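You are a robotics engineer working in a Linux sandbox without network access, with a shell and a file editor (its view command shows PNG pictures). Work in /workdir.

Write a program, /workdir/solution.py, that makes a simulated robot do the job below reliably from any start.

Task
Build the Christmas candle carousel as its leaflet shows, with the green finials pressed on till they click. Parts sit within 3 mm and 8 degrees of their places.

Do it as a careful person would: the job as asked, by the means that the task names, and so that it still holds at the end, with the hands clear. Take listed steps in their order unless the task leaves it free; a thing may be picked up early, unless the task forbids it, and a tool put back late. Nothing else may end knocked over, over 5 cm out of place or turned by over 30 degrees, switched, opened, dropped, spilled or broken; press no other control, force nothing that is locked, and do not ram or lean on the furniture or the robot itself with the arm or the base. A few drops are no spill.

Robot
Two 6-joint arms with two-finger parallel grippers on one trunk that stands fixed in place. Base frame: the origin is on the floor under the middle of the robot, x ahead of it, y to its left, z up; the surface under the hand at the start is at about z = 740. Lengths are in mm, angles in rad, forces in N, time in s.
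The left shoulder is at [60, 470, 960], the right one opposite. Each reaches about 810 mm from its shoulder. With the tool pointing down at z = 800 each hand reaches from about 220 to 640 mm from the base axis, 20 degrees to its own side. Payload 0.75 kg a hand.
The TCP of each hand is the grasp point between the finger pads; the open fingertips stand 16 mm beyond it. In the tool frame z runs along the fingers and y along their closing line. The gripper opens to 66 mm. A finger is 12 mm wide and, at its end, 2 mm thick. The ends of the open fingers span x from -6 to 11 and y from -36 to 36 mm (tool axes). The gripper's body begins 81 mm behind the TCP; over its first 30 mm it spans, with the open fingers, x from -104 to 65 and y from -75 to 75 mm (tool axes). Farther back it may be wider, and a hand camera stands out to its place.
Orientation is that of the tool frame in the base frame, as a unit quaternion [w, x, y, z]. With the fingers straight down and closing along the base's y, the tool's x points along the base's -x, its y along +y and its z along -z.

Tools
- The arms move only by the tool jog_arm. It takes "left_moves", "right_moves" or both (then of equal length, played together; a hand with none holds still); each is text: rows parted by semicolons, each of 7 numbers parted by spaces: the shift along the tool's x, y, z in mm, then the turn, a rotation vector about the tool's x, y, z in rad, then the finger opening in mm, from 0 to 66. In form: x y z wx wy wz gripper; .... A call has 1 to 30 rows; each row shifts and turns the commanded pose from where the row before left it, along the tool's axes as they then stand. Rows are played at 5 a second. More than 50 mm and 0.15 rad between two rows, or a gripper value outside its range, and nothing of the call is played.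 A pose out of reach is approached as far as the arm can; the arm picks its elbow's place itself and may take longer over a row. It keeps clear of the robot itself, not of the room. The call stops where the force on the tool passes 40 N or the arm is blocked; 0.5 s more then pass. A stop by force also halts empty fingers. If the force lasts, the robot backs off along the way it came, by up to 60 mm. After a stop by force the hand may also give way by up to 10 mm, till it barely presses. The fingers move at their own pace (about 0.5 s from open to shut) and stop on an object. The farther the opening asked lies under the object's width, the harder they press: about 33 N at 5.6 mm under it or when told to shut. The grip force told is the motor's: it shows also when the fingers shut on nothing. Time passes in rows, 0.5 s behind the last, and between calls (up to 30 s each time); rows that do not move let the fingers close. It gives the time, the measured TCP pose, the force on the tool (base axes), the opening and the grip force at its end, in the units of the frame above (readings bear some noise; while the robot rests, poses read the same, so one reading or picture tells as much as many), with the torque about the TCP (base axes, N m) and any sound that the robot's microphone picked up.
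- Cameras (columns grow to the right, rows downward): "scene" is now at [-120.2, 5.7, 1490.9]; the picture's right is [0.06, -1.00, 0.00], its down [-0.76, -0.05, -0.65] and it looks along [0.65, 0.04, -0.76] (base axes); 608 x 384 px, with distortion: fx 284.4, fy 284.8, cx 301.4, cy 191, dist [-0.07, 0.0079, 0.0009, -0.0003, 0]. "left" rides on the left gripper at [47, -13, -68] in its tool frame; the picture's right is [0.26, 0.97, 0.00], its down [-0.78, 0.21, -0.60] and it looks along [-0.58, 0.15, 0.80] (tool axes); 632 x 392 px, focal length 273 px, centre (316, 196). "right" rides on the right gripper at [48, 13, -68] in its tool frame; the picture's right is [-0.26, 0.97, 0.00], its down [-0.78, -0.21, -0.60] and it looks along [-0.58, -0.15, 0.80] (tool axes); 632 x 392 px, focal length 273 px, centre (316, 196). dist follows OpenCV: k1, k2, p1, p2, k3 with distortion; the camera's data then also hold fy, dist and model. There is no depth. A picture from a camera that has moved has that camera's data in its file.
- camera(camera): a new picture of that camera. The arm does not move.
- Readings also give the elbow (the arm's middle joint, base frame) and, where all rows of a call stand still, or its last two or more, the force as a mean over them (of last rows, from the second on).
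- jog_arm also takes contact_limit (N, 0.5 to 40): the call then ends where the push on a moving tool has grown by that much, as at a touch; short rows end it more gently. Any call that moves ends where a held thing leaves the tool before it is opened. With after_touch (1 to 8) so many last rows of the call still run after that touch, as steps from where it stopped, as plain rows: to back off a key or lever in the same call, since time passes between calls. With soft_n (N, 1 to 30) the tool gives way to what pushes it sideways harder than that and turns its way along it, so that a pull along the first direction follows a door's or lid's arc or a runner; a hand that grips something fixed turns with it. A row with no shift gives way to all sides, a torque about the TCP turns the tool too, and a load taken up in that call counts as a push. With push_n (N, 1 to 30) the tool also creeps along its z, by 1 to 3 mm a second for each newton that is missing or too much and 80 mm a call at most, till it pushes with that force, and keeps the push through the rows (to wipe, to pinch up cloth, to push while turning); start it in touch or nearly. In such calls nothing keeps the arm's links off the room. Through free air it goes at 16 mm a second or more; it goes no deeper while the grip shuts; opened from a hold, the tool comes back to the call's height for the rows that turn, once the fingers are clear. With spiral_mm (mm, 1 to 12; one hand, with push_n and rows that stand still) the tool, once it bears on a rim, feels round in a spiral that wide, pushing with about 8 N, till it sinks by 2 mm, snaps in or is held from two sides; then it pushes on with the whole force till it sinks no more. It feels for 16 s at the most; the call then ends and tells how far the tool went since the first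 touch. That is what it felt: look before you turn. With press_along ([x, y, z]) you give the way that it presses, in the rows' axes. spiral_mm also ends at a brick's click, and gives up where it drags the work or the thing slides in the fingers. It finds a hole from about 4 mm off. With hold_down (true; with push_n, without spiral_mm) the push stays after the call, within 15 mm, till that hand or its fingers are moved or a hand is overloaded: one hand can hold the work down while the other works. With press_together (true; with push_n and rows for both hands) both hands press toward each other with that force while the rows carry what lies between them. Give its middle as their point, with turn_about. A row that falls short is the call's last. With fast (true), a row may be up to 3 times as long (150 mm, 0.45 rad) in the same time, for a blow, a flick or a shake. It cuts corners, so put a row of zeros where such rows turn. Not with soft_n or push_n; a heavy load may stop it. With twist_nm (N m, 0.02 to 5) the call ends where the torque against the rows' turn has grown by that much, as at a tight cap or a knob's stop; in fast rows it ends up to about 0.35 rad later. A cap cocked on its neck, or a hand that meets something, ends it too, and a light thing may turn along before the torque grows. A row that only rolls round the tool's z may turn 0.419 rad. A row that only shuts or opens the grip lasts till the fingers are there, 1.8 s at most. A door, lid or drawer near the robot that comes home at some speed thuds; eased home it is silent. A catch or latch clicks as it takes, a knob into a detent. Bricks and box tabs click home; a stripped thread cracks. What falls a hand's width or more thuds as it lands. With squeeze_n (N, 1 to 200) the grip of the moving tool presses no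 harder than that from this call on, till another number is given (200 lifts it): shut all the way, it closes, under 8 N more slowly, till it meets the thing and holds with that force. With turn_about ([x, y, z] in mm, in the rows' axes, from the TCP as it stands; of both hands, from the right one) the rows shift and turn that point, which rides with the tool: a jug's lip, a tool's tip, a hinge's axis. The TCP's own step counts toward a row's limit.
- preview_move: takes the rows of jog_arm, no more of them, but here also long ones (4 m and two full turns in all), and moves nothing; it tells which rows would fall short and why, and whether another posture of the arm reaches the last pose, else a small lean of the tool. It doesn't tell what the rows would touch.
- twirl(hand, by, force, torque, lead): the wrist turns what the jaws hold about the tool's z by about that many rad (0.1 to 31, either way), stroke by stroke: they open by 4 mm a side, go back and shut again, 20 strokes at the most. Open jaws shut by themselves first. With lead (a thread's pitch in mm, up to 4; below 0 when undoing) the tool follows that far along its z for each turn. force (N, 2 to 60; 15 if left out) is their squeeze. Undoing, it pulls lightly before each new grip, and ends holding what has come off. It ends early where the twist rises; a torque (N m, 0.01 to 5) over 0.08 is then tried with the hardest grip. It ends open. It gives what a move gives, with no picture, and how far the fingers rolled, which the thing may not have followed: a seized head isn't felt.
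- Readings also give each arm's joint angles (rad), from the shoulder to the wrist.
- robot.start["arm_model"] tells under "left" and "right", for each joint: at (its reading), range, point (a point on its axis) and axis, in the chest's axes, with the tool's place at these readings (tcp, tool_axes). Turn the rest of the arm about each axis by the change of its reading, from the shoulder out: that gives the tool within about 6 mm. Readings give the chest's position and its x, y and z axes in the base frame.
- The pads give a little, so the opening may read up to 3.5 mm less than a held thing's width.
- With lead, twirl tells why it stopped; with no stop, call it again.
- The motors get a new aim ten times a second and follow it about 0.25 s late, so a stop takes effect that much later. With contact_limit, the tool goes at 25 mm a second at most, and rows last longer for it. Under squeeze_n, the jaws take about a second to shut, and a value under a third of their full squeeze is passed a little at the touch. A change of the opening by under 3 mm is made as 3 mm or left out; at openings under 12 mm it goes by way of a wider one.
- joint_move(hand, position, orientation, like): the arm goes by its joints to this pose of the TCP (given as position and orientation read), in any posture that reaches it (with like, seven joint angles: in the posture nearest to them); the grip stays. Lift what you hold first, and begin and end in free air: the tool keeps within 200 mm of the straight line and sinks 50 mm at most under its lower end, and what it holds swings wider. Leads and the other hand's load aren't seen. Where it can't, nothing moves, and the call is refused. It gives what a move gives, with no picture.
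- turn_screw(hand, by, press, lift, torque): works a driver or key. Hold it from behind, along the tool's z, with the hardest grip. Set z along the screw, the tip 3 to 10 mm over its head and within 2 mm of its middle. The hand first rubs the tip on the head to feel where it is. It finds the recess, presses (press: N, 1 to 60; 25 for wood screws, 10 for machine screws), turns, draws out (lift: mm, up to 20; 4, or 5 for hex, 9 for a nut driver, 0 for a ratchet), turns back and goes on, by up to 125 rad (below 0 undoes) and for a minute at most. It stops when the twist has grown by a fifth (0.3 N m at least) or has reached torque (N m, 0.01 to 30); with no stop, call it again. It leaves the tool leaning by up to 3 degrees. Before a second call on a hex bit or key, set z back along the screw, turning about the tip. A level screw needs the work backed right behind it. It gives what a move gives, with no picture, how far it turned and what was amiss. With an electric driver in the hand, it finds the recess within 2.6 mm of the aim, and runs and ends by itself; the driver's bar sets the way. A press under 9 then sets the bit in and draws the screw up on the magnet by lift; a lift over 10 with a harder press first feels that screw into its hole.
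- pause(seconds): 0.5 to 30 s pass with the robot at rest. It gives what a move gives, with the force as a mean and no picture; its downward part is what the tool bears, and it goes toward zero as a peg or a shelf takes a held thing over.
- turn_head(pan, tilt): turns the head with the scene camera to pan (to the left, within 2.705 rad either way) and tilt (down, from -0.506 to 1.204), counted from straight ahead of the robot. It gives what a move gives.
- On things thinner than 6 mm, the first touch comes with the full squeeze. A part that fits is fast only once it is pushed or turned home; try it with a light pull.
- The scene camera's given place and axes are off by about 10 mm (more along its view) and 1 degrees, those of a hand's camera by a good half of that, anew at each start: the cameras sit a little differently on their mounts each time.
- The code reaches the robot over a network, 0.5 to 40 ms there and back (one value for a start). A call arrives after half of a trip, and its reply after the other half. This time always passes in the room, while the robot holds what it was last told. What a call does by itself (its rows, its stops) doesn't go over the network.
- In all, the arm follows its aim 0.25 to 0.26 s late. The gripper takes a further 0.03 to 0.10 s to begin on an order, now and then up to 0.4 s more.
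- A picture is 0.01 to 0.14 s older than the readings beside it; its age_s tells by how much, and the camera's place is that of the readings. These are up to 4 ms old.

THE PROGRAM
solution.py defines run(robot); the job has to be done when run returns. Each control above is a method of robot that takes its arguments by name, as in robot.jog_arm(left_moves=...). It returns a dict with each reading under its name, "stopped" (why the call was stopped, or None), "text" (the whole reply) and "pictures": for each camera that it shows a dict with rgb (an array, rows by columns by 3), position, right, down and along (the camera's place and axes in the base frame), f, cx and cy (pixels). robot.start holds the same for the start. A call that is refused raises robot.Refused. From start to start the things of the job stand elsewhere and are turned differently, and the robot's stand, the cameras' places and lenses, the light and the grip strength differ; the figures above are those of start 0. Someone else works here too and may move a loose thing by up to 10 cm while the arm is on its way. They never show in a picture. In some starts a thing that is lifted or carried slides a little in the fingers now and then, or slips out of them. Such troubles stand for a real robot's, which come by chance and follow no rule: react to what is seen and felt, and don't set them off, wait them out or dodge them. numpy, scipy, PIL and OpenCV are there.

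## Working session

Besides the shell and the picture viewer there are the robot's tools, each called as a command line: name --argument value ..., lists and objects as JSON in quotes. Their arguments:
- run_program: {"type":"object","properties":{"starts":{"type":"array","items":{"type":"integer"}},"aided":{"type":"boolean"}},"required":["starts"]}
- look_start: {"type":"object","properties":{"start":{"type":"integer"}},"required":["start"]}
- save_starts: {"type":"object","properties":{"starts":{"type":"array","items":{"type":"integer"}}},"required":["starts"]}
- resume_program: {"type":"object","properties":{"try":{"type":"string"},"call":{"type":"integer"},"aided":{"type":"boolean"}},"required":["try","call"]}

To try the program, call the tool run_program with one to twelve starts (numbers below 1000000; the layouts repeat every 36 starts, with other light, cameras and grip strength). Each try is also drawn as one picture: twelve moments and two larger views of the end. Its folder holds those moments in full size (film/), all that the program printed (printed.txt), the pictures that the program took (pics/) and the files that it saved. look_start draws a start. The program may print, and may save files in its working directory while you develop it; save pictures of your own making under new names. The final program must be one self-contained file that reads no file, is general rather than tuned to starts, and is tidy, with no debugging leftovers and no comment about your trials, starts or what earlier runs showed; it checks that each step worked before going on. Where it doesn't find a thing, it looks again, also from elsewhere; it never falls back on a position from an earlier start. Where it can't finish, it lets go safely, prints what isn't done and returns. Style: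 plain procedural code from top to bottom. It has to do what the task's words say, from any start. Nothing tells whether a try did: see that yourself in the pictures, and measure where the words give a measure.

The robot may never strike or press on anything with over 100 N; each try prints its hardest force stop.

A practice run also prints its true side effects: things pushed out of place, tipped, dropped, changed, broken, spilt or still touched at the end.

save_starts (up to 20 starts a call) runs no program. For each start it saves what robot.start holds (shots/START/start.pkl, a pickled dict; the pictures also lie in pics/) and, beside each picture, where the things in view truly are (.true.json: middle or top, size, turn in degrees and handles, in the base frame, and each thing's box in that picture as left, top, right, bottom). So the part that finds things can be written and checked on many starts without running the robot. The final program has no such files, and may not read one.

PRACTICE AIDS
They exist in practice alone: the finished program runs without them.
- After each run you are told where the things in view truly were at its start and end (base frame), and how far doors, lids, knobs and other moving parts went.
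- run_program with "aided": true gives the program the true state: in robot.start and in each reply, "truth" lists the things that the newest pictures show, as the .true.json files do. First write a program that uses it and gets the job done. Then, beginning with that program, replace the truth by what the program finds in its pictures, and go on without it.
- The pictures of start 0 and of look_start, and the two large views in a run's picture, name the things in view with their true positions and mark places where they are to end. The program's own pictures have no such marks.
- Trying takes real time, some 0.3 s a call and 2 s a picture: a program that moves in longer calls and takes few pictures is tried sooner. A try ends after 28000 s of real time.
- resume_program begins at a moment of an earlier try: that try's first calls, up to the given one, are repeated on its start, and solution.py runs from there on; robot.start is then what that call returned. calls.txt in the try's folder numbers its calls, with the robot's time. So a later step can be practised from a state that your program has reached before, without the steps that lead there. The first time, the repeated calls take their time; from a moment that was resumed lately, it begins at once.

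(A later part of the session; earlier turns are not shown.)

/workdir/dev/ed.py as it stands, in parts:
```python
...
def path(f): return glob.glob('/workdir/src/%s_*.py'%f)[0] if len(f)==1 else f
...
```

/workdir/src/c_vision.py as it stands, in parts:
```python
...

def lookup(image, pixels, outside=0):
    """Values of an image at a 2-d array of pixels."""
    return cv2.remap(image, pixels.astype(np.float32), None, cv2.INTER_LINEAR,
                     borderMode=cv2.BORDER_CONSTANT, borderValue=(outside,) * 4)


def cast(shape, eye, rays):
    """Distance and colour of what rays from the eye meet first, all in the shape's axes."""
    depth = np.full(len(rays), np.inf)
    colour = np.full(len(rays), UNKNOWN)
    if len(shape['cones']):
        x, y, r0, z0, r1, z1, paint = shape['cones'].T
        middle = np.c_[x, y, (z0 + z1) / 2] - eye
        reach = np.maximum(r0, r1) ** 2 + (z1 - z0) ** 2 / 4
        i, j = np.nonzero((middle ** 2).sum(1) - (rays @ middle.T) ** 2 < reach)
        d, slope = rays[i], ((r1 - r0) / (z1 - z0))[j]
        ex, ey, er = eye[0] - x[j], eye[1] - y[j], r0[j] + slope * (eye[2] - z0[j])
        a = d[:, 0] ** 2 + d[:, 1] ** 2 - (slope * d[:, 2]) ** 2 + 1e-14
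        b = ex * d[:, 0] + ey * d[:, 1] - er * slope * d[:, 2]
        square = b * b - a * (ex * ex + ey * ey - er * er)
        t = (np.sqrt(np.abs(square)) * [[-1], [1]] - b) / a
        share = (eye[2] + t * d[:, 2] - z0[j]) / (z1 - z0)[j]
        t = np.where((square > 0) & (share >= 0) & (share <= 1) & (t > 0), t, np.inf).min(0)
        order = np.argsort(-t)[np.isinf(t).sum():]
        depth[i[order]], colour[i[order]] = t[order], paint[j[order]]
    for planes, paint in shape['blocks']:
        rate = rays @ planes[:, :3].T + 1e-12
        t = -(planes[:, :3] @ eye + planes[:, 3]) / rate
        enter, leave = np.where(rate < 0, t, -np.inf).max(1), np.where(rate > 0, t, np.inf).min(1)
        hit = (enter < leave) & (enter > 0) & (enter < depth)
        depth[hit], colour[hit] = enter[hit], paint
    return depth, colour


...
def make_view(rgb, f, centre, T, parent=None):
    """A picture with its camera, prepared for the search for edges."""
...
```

```bash
cd /workdir && sed -n 1778,2248p solution.py
```

```text
# ---------------------------------------------------------------- taking and setting parts

def approach(arm, hold):
    """Brings the open fingers round the part, checking on the way that it is where it was seen."""
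    part, views = hold['place'], []
    period, seen = HANDLING[part['kind']]['period'], world(part)
    watched = owner_of(part)
    park(other_arm(arm))
    grip(arm, hold['opening'])
    travel(arm, joints_for(arm, hold['tool'] @ rise(-BACK_OFF), hold['bent']))
    watched['sure'] = False
    for short in (20, 0):
        jog(arm, np.zeros((1, 6)))
        views.append(look(arm))
        fit(views, [watched], [loosely(watched, 1.2, 0.8, 0.02, 0.02)], backdrop(), (8, 5, 3, 2))
        pose = facing(world(part), seen, period)
        if support(views[-1:], watched) < 0.3 or length((pose - seen)[:3, 3]) > 4:
            back_off(arm, 25 - short)
            raise Trouble('the %s is not where it was' % part['kind'])
        miss = settle(arm, pose @ inverse(seen) @ hold['tool'] @ rise(-short), 4.0)
    if miss > 3.5:
        back_off(arm)
        raise Trouble('the fingers did not get round the %s' % part['kind'])


def back_off(arm, by=BACK_OFF):
    glide(arm, tool_at(arm, arm['q']) @ rise(-by))


def pick(arm, hold):
    part = hold['place']
    approach(arm, hold)
    grip(arm, 0)
    part.setdefault('home', node(world(part), gates=HANDLING[part['kind']]['gates']))
    hang(part, node(tool_at(arm, arm['q'])), world(part))
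    arm['held'] = part
    part.update(seated=False, width=min(hold['width'], arm['width'] + 1))
    check_grip(arm)
    glide(arm, rise(headroom(part)) @ tool_at(arm, arm['q']), 5.0)
    check_grip(arm)


def drag(arm, hold, motion):
    """Grips a thing and slides it over what it rests on."""
    approach(arm, hold)
    grip(arm, 0)
    aim = goal = motion @ tool_at(arm, arm['q'])
    for _ in range(3):
        glide(arm, aim, 4.0)
        miss = between(tool_at(arm, arm['q']), goal)
        aim = shift(np.clip(0.6 * goal[:3, :3] @ miss[:3], -3, 3) * [1, 1, 0]) @ aim
    thing = hold['place']['parent']
    hang(thing, None, motion @ world(thing))
    grip(arm, hold['opening'])
    back_off(arm)


def rescue(arm, take, put):
    """Lifts a part by a lump, however it then lies in the fingers, and lays it down elsewhere."""
    part = take['place']['parent']
    FAILED_HOLDS.append(take['tool'])
    pick(arm, dict(take, place=part, width=take['opening']))
    part['rescues'] += 1
    travel(arm, joints_for(arm, rise(headroom(put['place'])) @ put['tool'], put['bent']))
    settle(arm, put['tool'], 4.0)
    check_grip(arm)
    let_go(arm, take['opening'], None, put['tool'] @ part['T'])


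def post_watcher(arm, hold):
    """Sends the other hand to watch the place from the side; tells whether there was room for it."""
    at, place, watcher = hold['tool'], hold['place'], other_arm(arm)
    stops = joints_for(arm, np.array([at, at @ rise(-BACK_OFF), rise(headroom(place) + 20) @ at]), hold['bent'])
    others = [bulk for q in stops for bulk in arm_bulk(arm, q)]
    middle = apply(world(place), arm['held']['shape']['middle'])
    ranges = arm['held']['shape']['reach'] + np.array([110, 145, 180, 220, 270])
    sights = apply(world(place), [(0, 0, 12), (0, 0, 30)])
    past_finger = 0.9 * (arm['held']['kind'] == 'finial')
    sideways = heading(at[:3, 1]) + grid((0, np.pi), (-past_finger, past_finger)).sum(1)
    try:
        travel(watcher, viewpoint(watcher, middle, ranges, 0.5, sideways, others, [place['parent']], sights))
    except Trouble:
        return False
    grip(watcher, 66)
    return True


def carousel():
    return [thing for thing in THINGS if among(the('base'), lineage(thing))]


def in_hand(part):
    """A held part with the spread of its pose, as fit wants it: it turns most easily between the pads."""
    back = part['T'][:3, :3].T
    axes = np.block([[back, back @ np.cross(np.eye(3), part['T'][:3, 3] - [PAD_X, 0, 10]).T], [0 * back, back]])
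    return part, axes @ np.diag(np.square([2, 1, 2, 0.03, 0.08, 0.03])) @ axes.T


def find_in_hand(views, part):
    """Finds how a part lies in the fingers after it has slid: a little in any way, or else far along its axis."""
    start, pads = part['T'], shift([PAD_X, 0, 10])
    trials = [(support(views, part) + 0.05, start)]
    near = shift(grid((-6, 0, 6), [0], (-6, 0, 6))) @ start
    far = start @ rise(-np.arange(14, part['shape']['reach'], 7))
    for slides in (near, far):
        for T in (pads @ ry(np.arange(-0.6, 0.7, 0.2)) @ inverse(pads) @ slides[:, None]).reshape(-1, 4, 4):
            part['T'] = T
            fit(views, [part], [in_hand(part)], backdrop() + [part['parent']], (9, 6, 3, 2))
            trials.append((support(views, part) - 0.008 * min(length((part['T'] - start)[:3, 3]), 22), part['T']))
        score, part['T'] = max(trials, key=lambda trial: trial[0])
        if score > 0.5:
            break


def measure(arms, part, place):
    """Fits the part and the place where it is to go to new pictures from these arms, the working one first."""
    views = [look(arm) for arm in arms]
    tools, held = [view['parent'] for view in views], arms[0]['held'] is part
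    others = [thing for thing in carousel() if thing is not part]
    for thing in others:
        if thing['seated']:
            home = facing(world(thing['seat']), world(thing), ANY_TURN)
            thing['T'] = thing['T'] @ twist(0.5 * between(world(thing), home))
    for attempt in range(4):
        before = part['T']
        free = [(tool, TOOL_DOUBT) for tool in tools] + [loosely(the('base'), 2, 0.1, 0.001, 0.02)]
        free += [loosely(thing, 0.6, 0.4, 0.006, 0.1) for thing in others
                 if thing['kind'] in ('platform', 'pillar', 'cross')]
        free += [in_hand(part) if held else loosely(part, 2, 2, 0.04, 0.1)]
        fit(views, [part, tools[0]] + others, free, backdrop(), (9, 6, 4, 3, 2))
        if held and attempt == 0 and part['share'] < 0.6:
            find_in_hand(views, part)
        if length((part['T'] - before)[:3, 3]) < 1.2:
            break
    if place['parent'] is not None and max(thing['share'] for thing in every('base') + in_place('cross')) < 0.5:
        raise Trouble('the base is not where it was')
    arms[0]['trim'] = tools[0]['T'] @ inverse(tool_at(arms[0], arms[0]['q'])) @ arms[0]['trim']
    return views


def feel_way(arm, seated, start, gate, radius):
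    """Lowers the tool through a gate, circling where the part first touches so that it does not stick on the rim."""
    heights = np.linspace(start, max(gate - 8, 1), 28 if radius else 8)
    touching = np.clip(2 - np.abs(heights - gate + 3.5) / 2, 0, 1)
    circling = ring(radius, 7)[np.arange(len(heights)) % 7] * touching[:, None]
    follow(arm, joints_for(arm, shift(np.c_[circling, heights]) @ seated, wrist_bent(arm, arm['q'])))


def feed(arms, part, place):
    """Lowers the held part onto its place, lining it up before each gate."""
    arm, jams = arms[0], 0
    for _ in range(8 + 10 * len(place['gates'])):
        check_grip(arm)
        measure(arms, part, place)
        goal = facing(world(place), world(part), HANDLING[part['kind']]['period'])
        seated = goal @ inverse(part['T'])
        aside, height = length((world(part) - goal)[:2, 3]), (world(part) - goal)[2, 3]
        gate = max([gate for gate in place['gates'] if height > gate - 2.5 or aside > 4], default=0)
        if not gate and (place['gates'] or height < 11):
            glide(arm, rise(-1) @ seated, 2.5)
            return goal
        if height < gate + 1:
            jams += 1
            glide(arm, rise(gate + 4 - height) @ tool_at(arm, arm['q']), 3.0)
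            glide(arm, rise(gate + 8) @ seated, 3.0)
        elif height > gate + 11 or aside > 2.5:
            glide(arm, rise(gate + 5.5) @ seated, 3.0)
        else:
            feel_way(arm, seated, height - 0.5, gate, min(1.2 * jams, 2))
    raise Trouble('the %s does not go in' % part['kind'])


def set_down(arm, hold):
    """Carries the held part to its place and feeds it in, and looks whether it rests there."""
    part, place = arm['held'], hold['place']
    travel(arm, joints_for(arm, rise(headroom(place)) @ hold['tool'], hold['bent']))
    arms = [arm] + [other_arm(arm)] * post_watcher(arm, hold)
    let_go(arm, hold['opening'], place['parent'], feed(arms, part, place))
    views = measure(arms, part, place)
    part['sure'] = support(views, part) > 0.3 and sits(part, place)
    park(other_arm(arm))


def let_go(arm, opening, parent, T):
    hang(arm['held'], parent, T)
    arm['held'] = None
    grip(arm, opening)
    back_off(arm)


def clicks():
    """How many catches were heard to take and not to let go again."""
    return SOUNDS.count('snap') + SOUNDS.count('click') - SOUNDS.count('pop')


def press(arm, T, point):
    """Pushes straight down with a point of the tool at T, ever harder, till it clicks. Each joint is sent as far
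    beyond its place as it gives under the push, so that the hand does not wander off sideways."""
    aim, bent, before = T, wrist_bent(arm, arm['q']), clicks()
    for push in range(0, 34, 3):
        q = joints_for(arm, aim, bent)
        arms = -levers(arm, q, point)[:, 2]
        steer(arm, [command_for(arm, q, arms / 50) + push * arms * GIVE])
        drift = apply(tool_at(arm, arm['q']), point) - apply(T, point)
        aim = shift(-drift * [0.6, 0.6, 0]) @ aim
        if clicks() > before or arm['command'] is None or length(drift) > 9:
            break


def press_home(finial):
    """Lays the fingers on the top of a finial that stands on its pin, and presses it home."""
    knob = node(rise(120.3), None, finial['parent'], kind='knob')
    arm, hold = easiest([knob], 0, [finial])
    FAILED_HOLDS.append(hold['tool'])
    park(other_arm(arm))
    grip(arm, 4)
    travel(arm, joints_for(arm, rise(headroom(knob)) @ hold['tool'], hold['bent']))
    settle(arm, rise(6) @ hold['tool'], 4.0)
    press(arm, hold['tool'], apply(inverse(hold['tool']) @ world(knob), [0, 0, 24]))
    glide(arm, rise(headroom(knob)) @ hold['tool'], 4.0)


# ---------------------------------------------------------------- the job

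STEPS = ('platform', 'singer', 'pillar', 'cross', 'finial', 'candle', 'rotor')


def find_base(reach, spins):
    """Looks for the base from above and from the side; returns the views."""
    base = the('base')
    views = [view_of(heart(base), (240, 280, 330, 400), slope, ignored=carousel()) for slope in (1.3, 0.7)]
    if not track(views, base, reach, spins):
        base.pop('goal', None)
        if not (track(views, base, 120, np.arange(-0.7, 0.8, 0.1)) and track(views, base, 12, (-0.1, 0, 0.1))):
            raise Trouble('the base is not to be found')
    return views


def find_board(flat):
    """If a part by this board is in doubt, looks whether the board was pushed; then all parts by it are in doubt."""
    near = [part for part in resting(*carousel()) if part['kind'] in STEPS and distances(heart(part), [flat]) < 100]
    if all(part['sure'] for part in near):
        return
    for part in near:
        if distances(heart(part) * [1, 1, 0] + [0, 0, TABLE_TOP], [flat]) < 1:
            hang(part, flat, world(part))
    before = flat['T']
    views = [view_of(heart(flat), (270, 310, 360, 420), slope, ignored=near) for slope in (1.3, 0.8)]
    if not track(views, flat, 45, (-0.1, -0.05, 0, 0.05, 0.1)):
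        track(views, flat, 120, np.arange(-0.5, 0.6, 0.1))
    if length(between(before, flat['T']) * [1, 1, 0, 0, 0, 100]) < 3:
        flat['T'] = before
    else:
        for part in near:
            part['sure'] = False


def handy_pose(base):
    """A pose near the base's own that is nearer to the robot and has the far cup turned toward one of the arms: toward
    the left one, which serves the rack, if that can reach it."""
    moves = np.array([(-way * np.cos(a), way * np.sin(a), 0) for way, a in grid((0, 20, 36), np.arange(-0.9, 1, 0.15))])
    passed = base['T'][:3, 3] + [0, 0, 9] + np.multiply.outer((0.3, 0.6, 1), moves)
    gaps = distances(passed, resting(base)).min(0) - 104.6
    T = shift(moves[np.argmin(moves[:, 0] - 8 * np.minimum(gaps, 6) - 0.2 * gaps)]) @ base['T']
    from_left, from_right = (length((T[:3, 3] - arm['shoulder'])[:2]) for arm in ARMS)
    wanted = 0.47 if from_left < max(665, from_right + 30) else -0.47
    return T @ rz(np.clip(wrap(wanted - heading(T[:3, 0]), np.pi / 2), -0.46, 0.46))


def turn_base():
    """Turns the base a little and draws it nearer by a cup, or the hand could not get at the far cup."""
    base = the('base')
    goal = base.setdefault('goal', handy_pose(base))
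    cups = [node(shift([x, y, 18.3]), None, base, kind='cup') for x, y in CUPS]
    for _ in range(4):
        off = between(goal, base['T'])
        if length(off[:2]) < 7 and abs(off[5]) < 0.03:
            return
        ways = np.array([length(((goal - base['T']) @ cup['T'])[:3, 3]) for cup in cups])
        drag(*easiest(cups, -3 * ways / ways.max()), goal @ inverse(base['T']))
        find_base(45, np.sign(off[5]) * np.arange(-0.15, 0.5, 0.05))
        goal = base.setdefault('goal', handy_pose(base))


def note_if_seated(part, seat):
    """Tells whether a part was seen on the seat, and then notes that it belongs to the carousel."""
    part['seated'] = part['sure'] and sits(part, seat)
    if part['seated']:
        hang(part, seat['parent'], world(part))
        part['seat'] = seat
    return part['seated']


def carry(arm, take, put):
    """Takes a part from one place to another. A hold at which this fails is shunned from then on."""
    part = take['place']
    FAILED_HOLDS.append(take['tool'])
    pick(arm, take)
    FAILED_HOLDS[-1] = put['tool']
    set_down(arm, put)
    if put['place']['gates'] and not part['sure']:
        raise Trouble('the %s does not sit right' % part['kind'])
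    FAILED_HOLDS.pop()


def fasten_finials():
    """Presses the finials on their pins, the newest first, till each was heard to click."""
    finials = sorted(in_place('finial'), key=lambda finial: finial['presses'])
    for finial in finials[:1] + finials:
        if clicks() < len(finials):
            finial['presses'] += 1
            press_home(finial)
    if clicks() < len(finials):
        raise Trouble('a finial does not click')


def loose_parts(kind):
    """The parts of a kind that are yet to be set, all of them seen closely."""
    for _ in range(8):
        hunt([kind], heart(the('base')), [])
        doubtful = [part for part in every(kind) if not part['sure']]
        if not doubtful:
            return [part for part in every(kind) if not part['seated']]
        examine(doubtful[0])
    raise Trouble('a %s is not to be seen clearly' % kind)


def hemmed_in_finials():
    """The finials so near the base that the hands could not get at them once the pillars stand."""
    if all(distances(heart(finial), every('base')) > 90 for finial in every('finial')):
        return []
    finials = loose_parts('finial')
    frame = make_shape(bulk=posts(SOCKETS, 13, 0, 165) + posts([(0, 0)], 60, 0, 165))
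    SURROUNDINGS.append(node(the('base')['T'], frame))
    hemmed_in = [finial for finial in finials if holds(finial, finial, every('pillar'))['least'].min() > 3]
    SURROUNDINGS.pop()
    return [finial for finial in hemmed_in if distances(heart(finial), every('base')) < 90]


def bring_out(parts):
    """Lifts one of the parts that lie too near something into the open; tells whether it did."""
    chosen = next(filter(None, map(plan_rescue, parts)), None)
    if chosen:
        rescue(*chosen)
        find_board(the('rack'))
    return bool(chosen)


def advance(kind):
    """Makes one move that brings a part of this kind nearer to its seat."""
    if kind == 'pillar' and len(free_seats(kind)) == 2:
        finials = hemmed_in_finials()
        aside = plan_aside(finials, seats('pillar'))
        if aside:
            carry(*aside)
        if aside or bring_out(finials):
            return
    parts, seat = loose_parts(kind), free_seats(kind)[0]
    if any(note_if_seated(part, seat) for part in parts):
        return
    chosen = plan(parts, seat)
    if chosen is None and bring_out(parts):
        return
    chosen = chosen or next(filter(None, map(plan_clearing, parts)), None)
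    if chosen is None:
        for part in parts:
            part['sure'] = False
        raise Trouble('there is no way to set a %s' % kind)
    carry(*chosen)
    note_if_seated(chosen[1]['place'], seat)


def inspect():
    """Looks whether the parts that were set, and are not held fast by now, still sit; tells whether all do."""
    for flat in every('rack') + every('board'):
        with suppress(Trouble):
            find_board(flat)
    views, seated = find_base(12, (0,)), [part for part in THINGS if part['seated']]
    latest = max((part['kind'] for part in seated), key=STEPS.index, default=None)
    fast = latest == 'finial' and clicks() >= len(in_place('finial'))
    for part in seated:
        if part['kind'] in (latest, 'candle') and not fast and support(views, part) < 0.3:
            part['sure'] = False
            examine(part)
            note_if_seated(part, part['seat'])
    return all(part['seated'] for part in seated)


def free_hands():
    """Puts down what a hand still holds, notes what it has lost, and draws both hands back."""
    for arm in ARMS:
        part = arm['held']
        if part is not None and arm['width'] <= EMPTY:
            fallen = tool_at(arm, arm['q']) @ part['T']
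            hang(part, None, standing_on(part['kind'], fallen, floor_under(fallen[:3, 3])))
            arm['held'] = None
        elif part is not None:
            glide(arm, rise(headroom(part['home'])) @ tool_at(arm, arm['q']), 4.0)
            part['width'] = arm['width'] + 1
            find_in_hand([look(arm)], part)
            if the('base')['share'] < 0.5:
                find_base(12, (0,))
            park(other_arm(arm))
            set_down(arm, plan_held(arm, free_seats(part['kind'])[:1] if part['kind'] == undone()[0] else []))
    for arm in ARMS:
        get_clear(arm)
        park(arm)


def undone():
    return [kind for kind in STEPS if len(in_place(kind)) < KINDS[kind]['count']]


def get_ready(robot):
    """Surveys the table; after any trouble it draws the hands back and begins anew."""
    for _ in range(3):
        try:
            return survey(robot)
        except (Trouble, robot.Refused):
            with suppress(Trouble, robot.Refused):
                free_hands()
    return survey(robot)


def build(robot):
    """Works through the leaflet's steps; after any trouble it frees the hands and looks the work over."""
    stalls, upset = [], False
    for _ in range(150):
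        try:
            if upset or not undone():
                free_hands()
                upset = False
                if inspect() and not undone():
                    return free_hands()
            elif undone()[0] == 'platform':
                turn_base()
            if undone():
                advance(undone()[0])
            fasten_finials()
        except (Trouble, robot.Refused):
            upset = True
            stalls.append(sum(part['seated'] for part in THINGS))
            if stalls.count(stalls[-1]) > 10:
                raise
    raise Trouble('the work does not come to an end')


def give_up(robot):
    """Sets down what the hands hold, where they are if it goes no other way, and draws them back."""
    with suppress(Trouble, robot.Refused):
        free_hands()
    for arm in ARMS:
        with suppress(Trouble, robot.Refused):
            if arm['held'] is not None:
                T = tool_at(arm, arm['q'])
                glide(arm, rise(TABLE_TOP - T[2, 3]) @ T, 5.0, contact_limit=12)
                let_go(arm, arm['width'] + 8, None, tool_at(arm, arm['q']) @ arm['held']['T'])
            park(arm)


def run(robot):
    try:
        get_ready(robot)
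        build(robot)
    except (Trouble, robot.Refused) as trouble:
        print('Stopped because %s.' % trouble)
        give_up(robot)
    for kind in undone():
        print('Not done: %s, %d of %d in place.' % (kind, len(in_place(kind)), KINDS[kind]['count']))
    if clicks() < len(in_place('finial')):
        print('Not done: only %d of the finials clicked.' % clicks())
```

```bash
cd /workdir && cat build.py && grep -n -B3 -A3 'view = make_view(rgb, \*optics)' src/g_look.py; grep -c . runs/039_start241/calls.txt; grep -i -m3 'snap\|click\|heard' runs/039_start241/calls.txt | cut -c1-300; sed -n 100,103p runs/039_start241/calls.txt | cut -c1-300; ls runs/039_start241/film; df -h /workdir | tail -1
```

```text
import glob,sys,re,ast
def source(dev,extra=None):
    s='\n\n'.join(open(f).read() for f in sorted(glob.glob('/workdir/src/*.py')))
    if dev: return s+'\n\n'+open('/workdir/dev/hooks.py').read()+('\n'+open(extra).read() if extra else '')+'\nrun=dbg_wrap(run)\n'
    drop=set()
    for n in ast.walk(ast.parse(s)):
        if isinstance(n,ast.Expr) and isinstance(n.value,ast.Call) and getattr(n.value.func,'id','').startswith('dbg'):
            drop|=set(range(n.lineno,n.end_lineno+1))
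    return ''.join(l for i,l in enumerate(s.splitlines(True),1) if i not in drop).replace(' as refusal:',':')
if __name__=='__main__':
    dev=sys.argv[1]=='dev'
    s=source(dev,sys.argv[2] if len(sys.argv)>2 else None);compile(s,'s','exec')
    open('/workdir/solution.py','w').write(s);print(len(s.splitlines()),'lines')
19-    rgb = cv2.undistort(picture['rgb'], lens, np.array(picture.get('dist', np.zeros(5))), None, ideal)
20-    optics = picture['f'], (picture['cx'] - 0.5, picture['cy'] - 0.5), T
21-    rgb = rgb / table_tint(make_view(rgb, *optics))
22:    view = make_view(rgb, *optics)
23-    dbg_view(view, rgb, None)
24-    return view
25-
1295
100 127.4 s jog_arm
101 127.4 s camera
102 129.5 s joint_move
103 130.4 s joint_move
00_0s.png
01_47s.png
02_82s.png
03_137s.png
04_212s.png
05_373s.png
06_515s.png
07_714s.png
08_879s.png
09_1082s.png
10_1267s.png
11_1520s.png
/dev/vda        252G   16G   66G  20% /
```

```bash
cd /workdir && python3 - <<'E'
import ast,re,collections
src=open('solution.py').read()
t=ast.parse(src)
loads=collections.Counter(n.id for n in ast.walk(t) if isinstance(n,ast.Name) and isinstance(n.ctx,ast.Load))
for n in t.body:
    names=[]
    if isinstance(n,(ast.FunctionDef,ast.ClassDef)): names=[n.name]
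    elif isinstance(n,ast.Assign): names=[x.id for tg in n.targets for x in ast.walk(tg) if isinstance(x,ast.Name)]
    elif isinstance(n,(ast.Import,ast.ImportFrom)): names=[a.asname or a.name for a in n.names]
    for x in names:
        if not loads[x]: print('unused global',x)
for f in ast.walk(t):
    if isinstance(f,ast.FunctionDef):
        ld={n.id for n in ast.walk(f) if isinstance(n,ast.Name) and isinstance(n.ctx,ast.Load)}
        st={n.id for n in ast.walk(f) if isinstance(n,ast.Name) and isinstance(n.ctx,ast.Store)}|{a.arg for a in f.args.args}
        for x in st-ld-{'_'}: print('unused local',f.name,x)
# default params never given
calls=collections.defaultdict(list)
for n in ast.walk(t):
    if isinstance(n,ast.Call) and isinstance(n.func,ast.Name): calls[n.func.id].append(n)
for f in t.body:
    if isinstance(f,ast.FunctionDef) and f.args.defaults:
        args=[a.arg for a in f.args.args]
        for i in range(len(args)-len(f.args.defaults),len(args)):
            if not any(len(c.args)>i or any(k.arg in (args[i],None) for k in c.keywords) or any(isinstance(a,ast.Starred) for a in c.args) for c in calls[f.name]): print('never given',f.name,args[i])
print([l for l in src.splitlines() if '#' in l and not l.startswith('# ---')])
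E
```

```text
never given lookup outside
['EDGE_NOISE = 1.3  # pixels by which one edge point may be off', 'BLOOM = 0.6  # pixels by which a thing may look too stout or too slim', 'GIVE = np.array([0, 5, 2.5, 15, 9.5, 0]) * 1e-6  # rad for each N mm on a joint', 'SWEEP = np.array([550, 550, 400, 150, 200, 80])  # about how many mm the hand moves for each rad of a joint', 'UPRIGHT = 0.4  # a part that leans by less than this still stands in its hole']
```

```bash
cd /workdir && python3 - <<'E'
p='src/c_vision.py'; s=open(p).read()
old=s[s.index('def lookup('):s.index('def cast(')]
new='''def lookup(image, pixels):
    """Values of an image at a 2-d array of pixels; zero outside it."""
    return cv2.remap(image, pixels.astype(np.float32), None, cv2.INTER_LINEAR, borderMode=cv2.BORDER_CONSTANT)


'''
open(p,'w').write(s.replace(old,new))
p='build.py'; s=open(p).read()
s=s.replace(".replace(' as refusal:',':')",".replace(' as refusal:',':').replace('    view = make_view(rgb, *optics)\\n    return view','    return make_view(rgb, *optics)')")
open(p,'w').write(s)
E
grep -n 'lookup(' src/*.py dev/hooks.py | cut -c1-170; python3 build.py final; sed -n '/^def look_from_head/,/^def look(/p' solution.py; python3 - <<'E'
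import sys; sys.path.insert(0,'/workdir')
import numpy as np, solution as s
print(s.lookup(np.ones((5,5,3),np.float32),np.array([[[2,2],[-9,3],[4.5,2]]])))
E
rm -rf /workdir/__pycache__; cp solution.py old/final_040.py
```

```text
src/c_vision.py:55:def lookup(image, pixels):
src/c_vision.py:248:    change = lookup(view['across'], pixels) * n[..., :1] + lookup(view['downward'], pixels) * n[..., 1:]
src/g_look.py:6:    colours = lookup(view['smooth'], pixels[in_sight(view, pixels)][None])[0]
src/i_calibrate.py:34:    inside, outside = (lookup(view['smooth'], places).max(2) for places in (pixels - step, pixels + step))
2246 lines
def look_from_head(robot):
    picture = robot.camera(camera='scene')['pictures']['scene']
    lens = np.array([[picture['f'], 0, picture['cx']], [0, picture.get('fy', picture['f']), picture['cy']], [0, 0, 1]])
    ideal = lens.copy()
    ideal[1, 1] = picture['f']
    T = shift(picture['position'])
    T[:3, :3] = Rotation.from_matrix(np.c_[picture['right'], picture['down'], picture['along']]).as_matrix()
    rgb = cv2.undistort(picture['rgb'], lens, np.array(picture.get('dist', np.zeros(5))), None, ideal)
    optics = picture['f'], (picture['cx'] - 0.5, picture['cy'] - 0.5), T
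    rgb = rgb / table_tint(make_view(rgb, *optics))
    return make_view(rgb, *optics)


def look(arm, masked=True):
[[[1.  1.  1. ]
  [0.  0.  0. ]
  [0.5 0.5 0.5]]]
```

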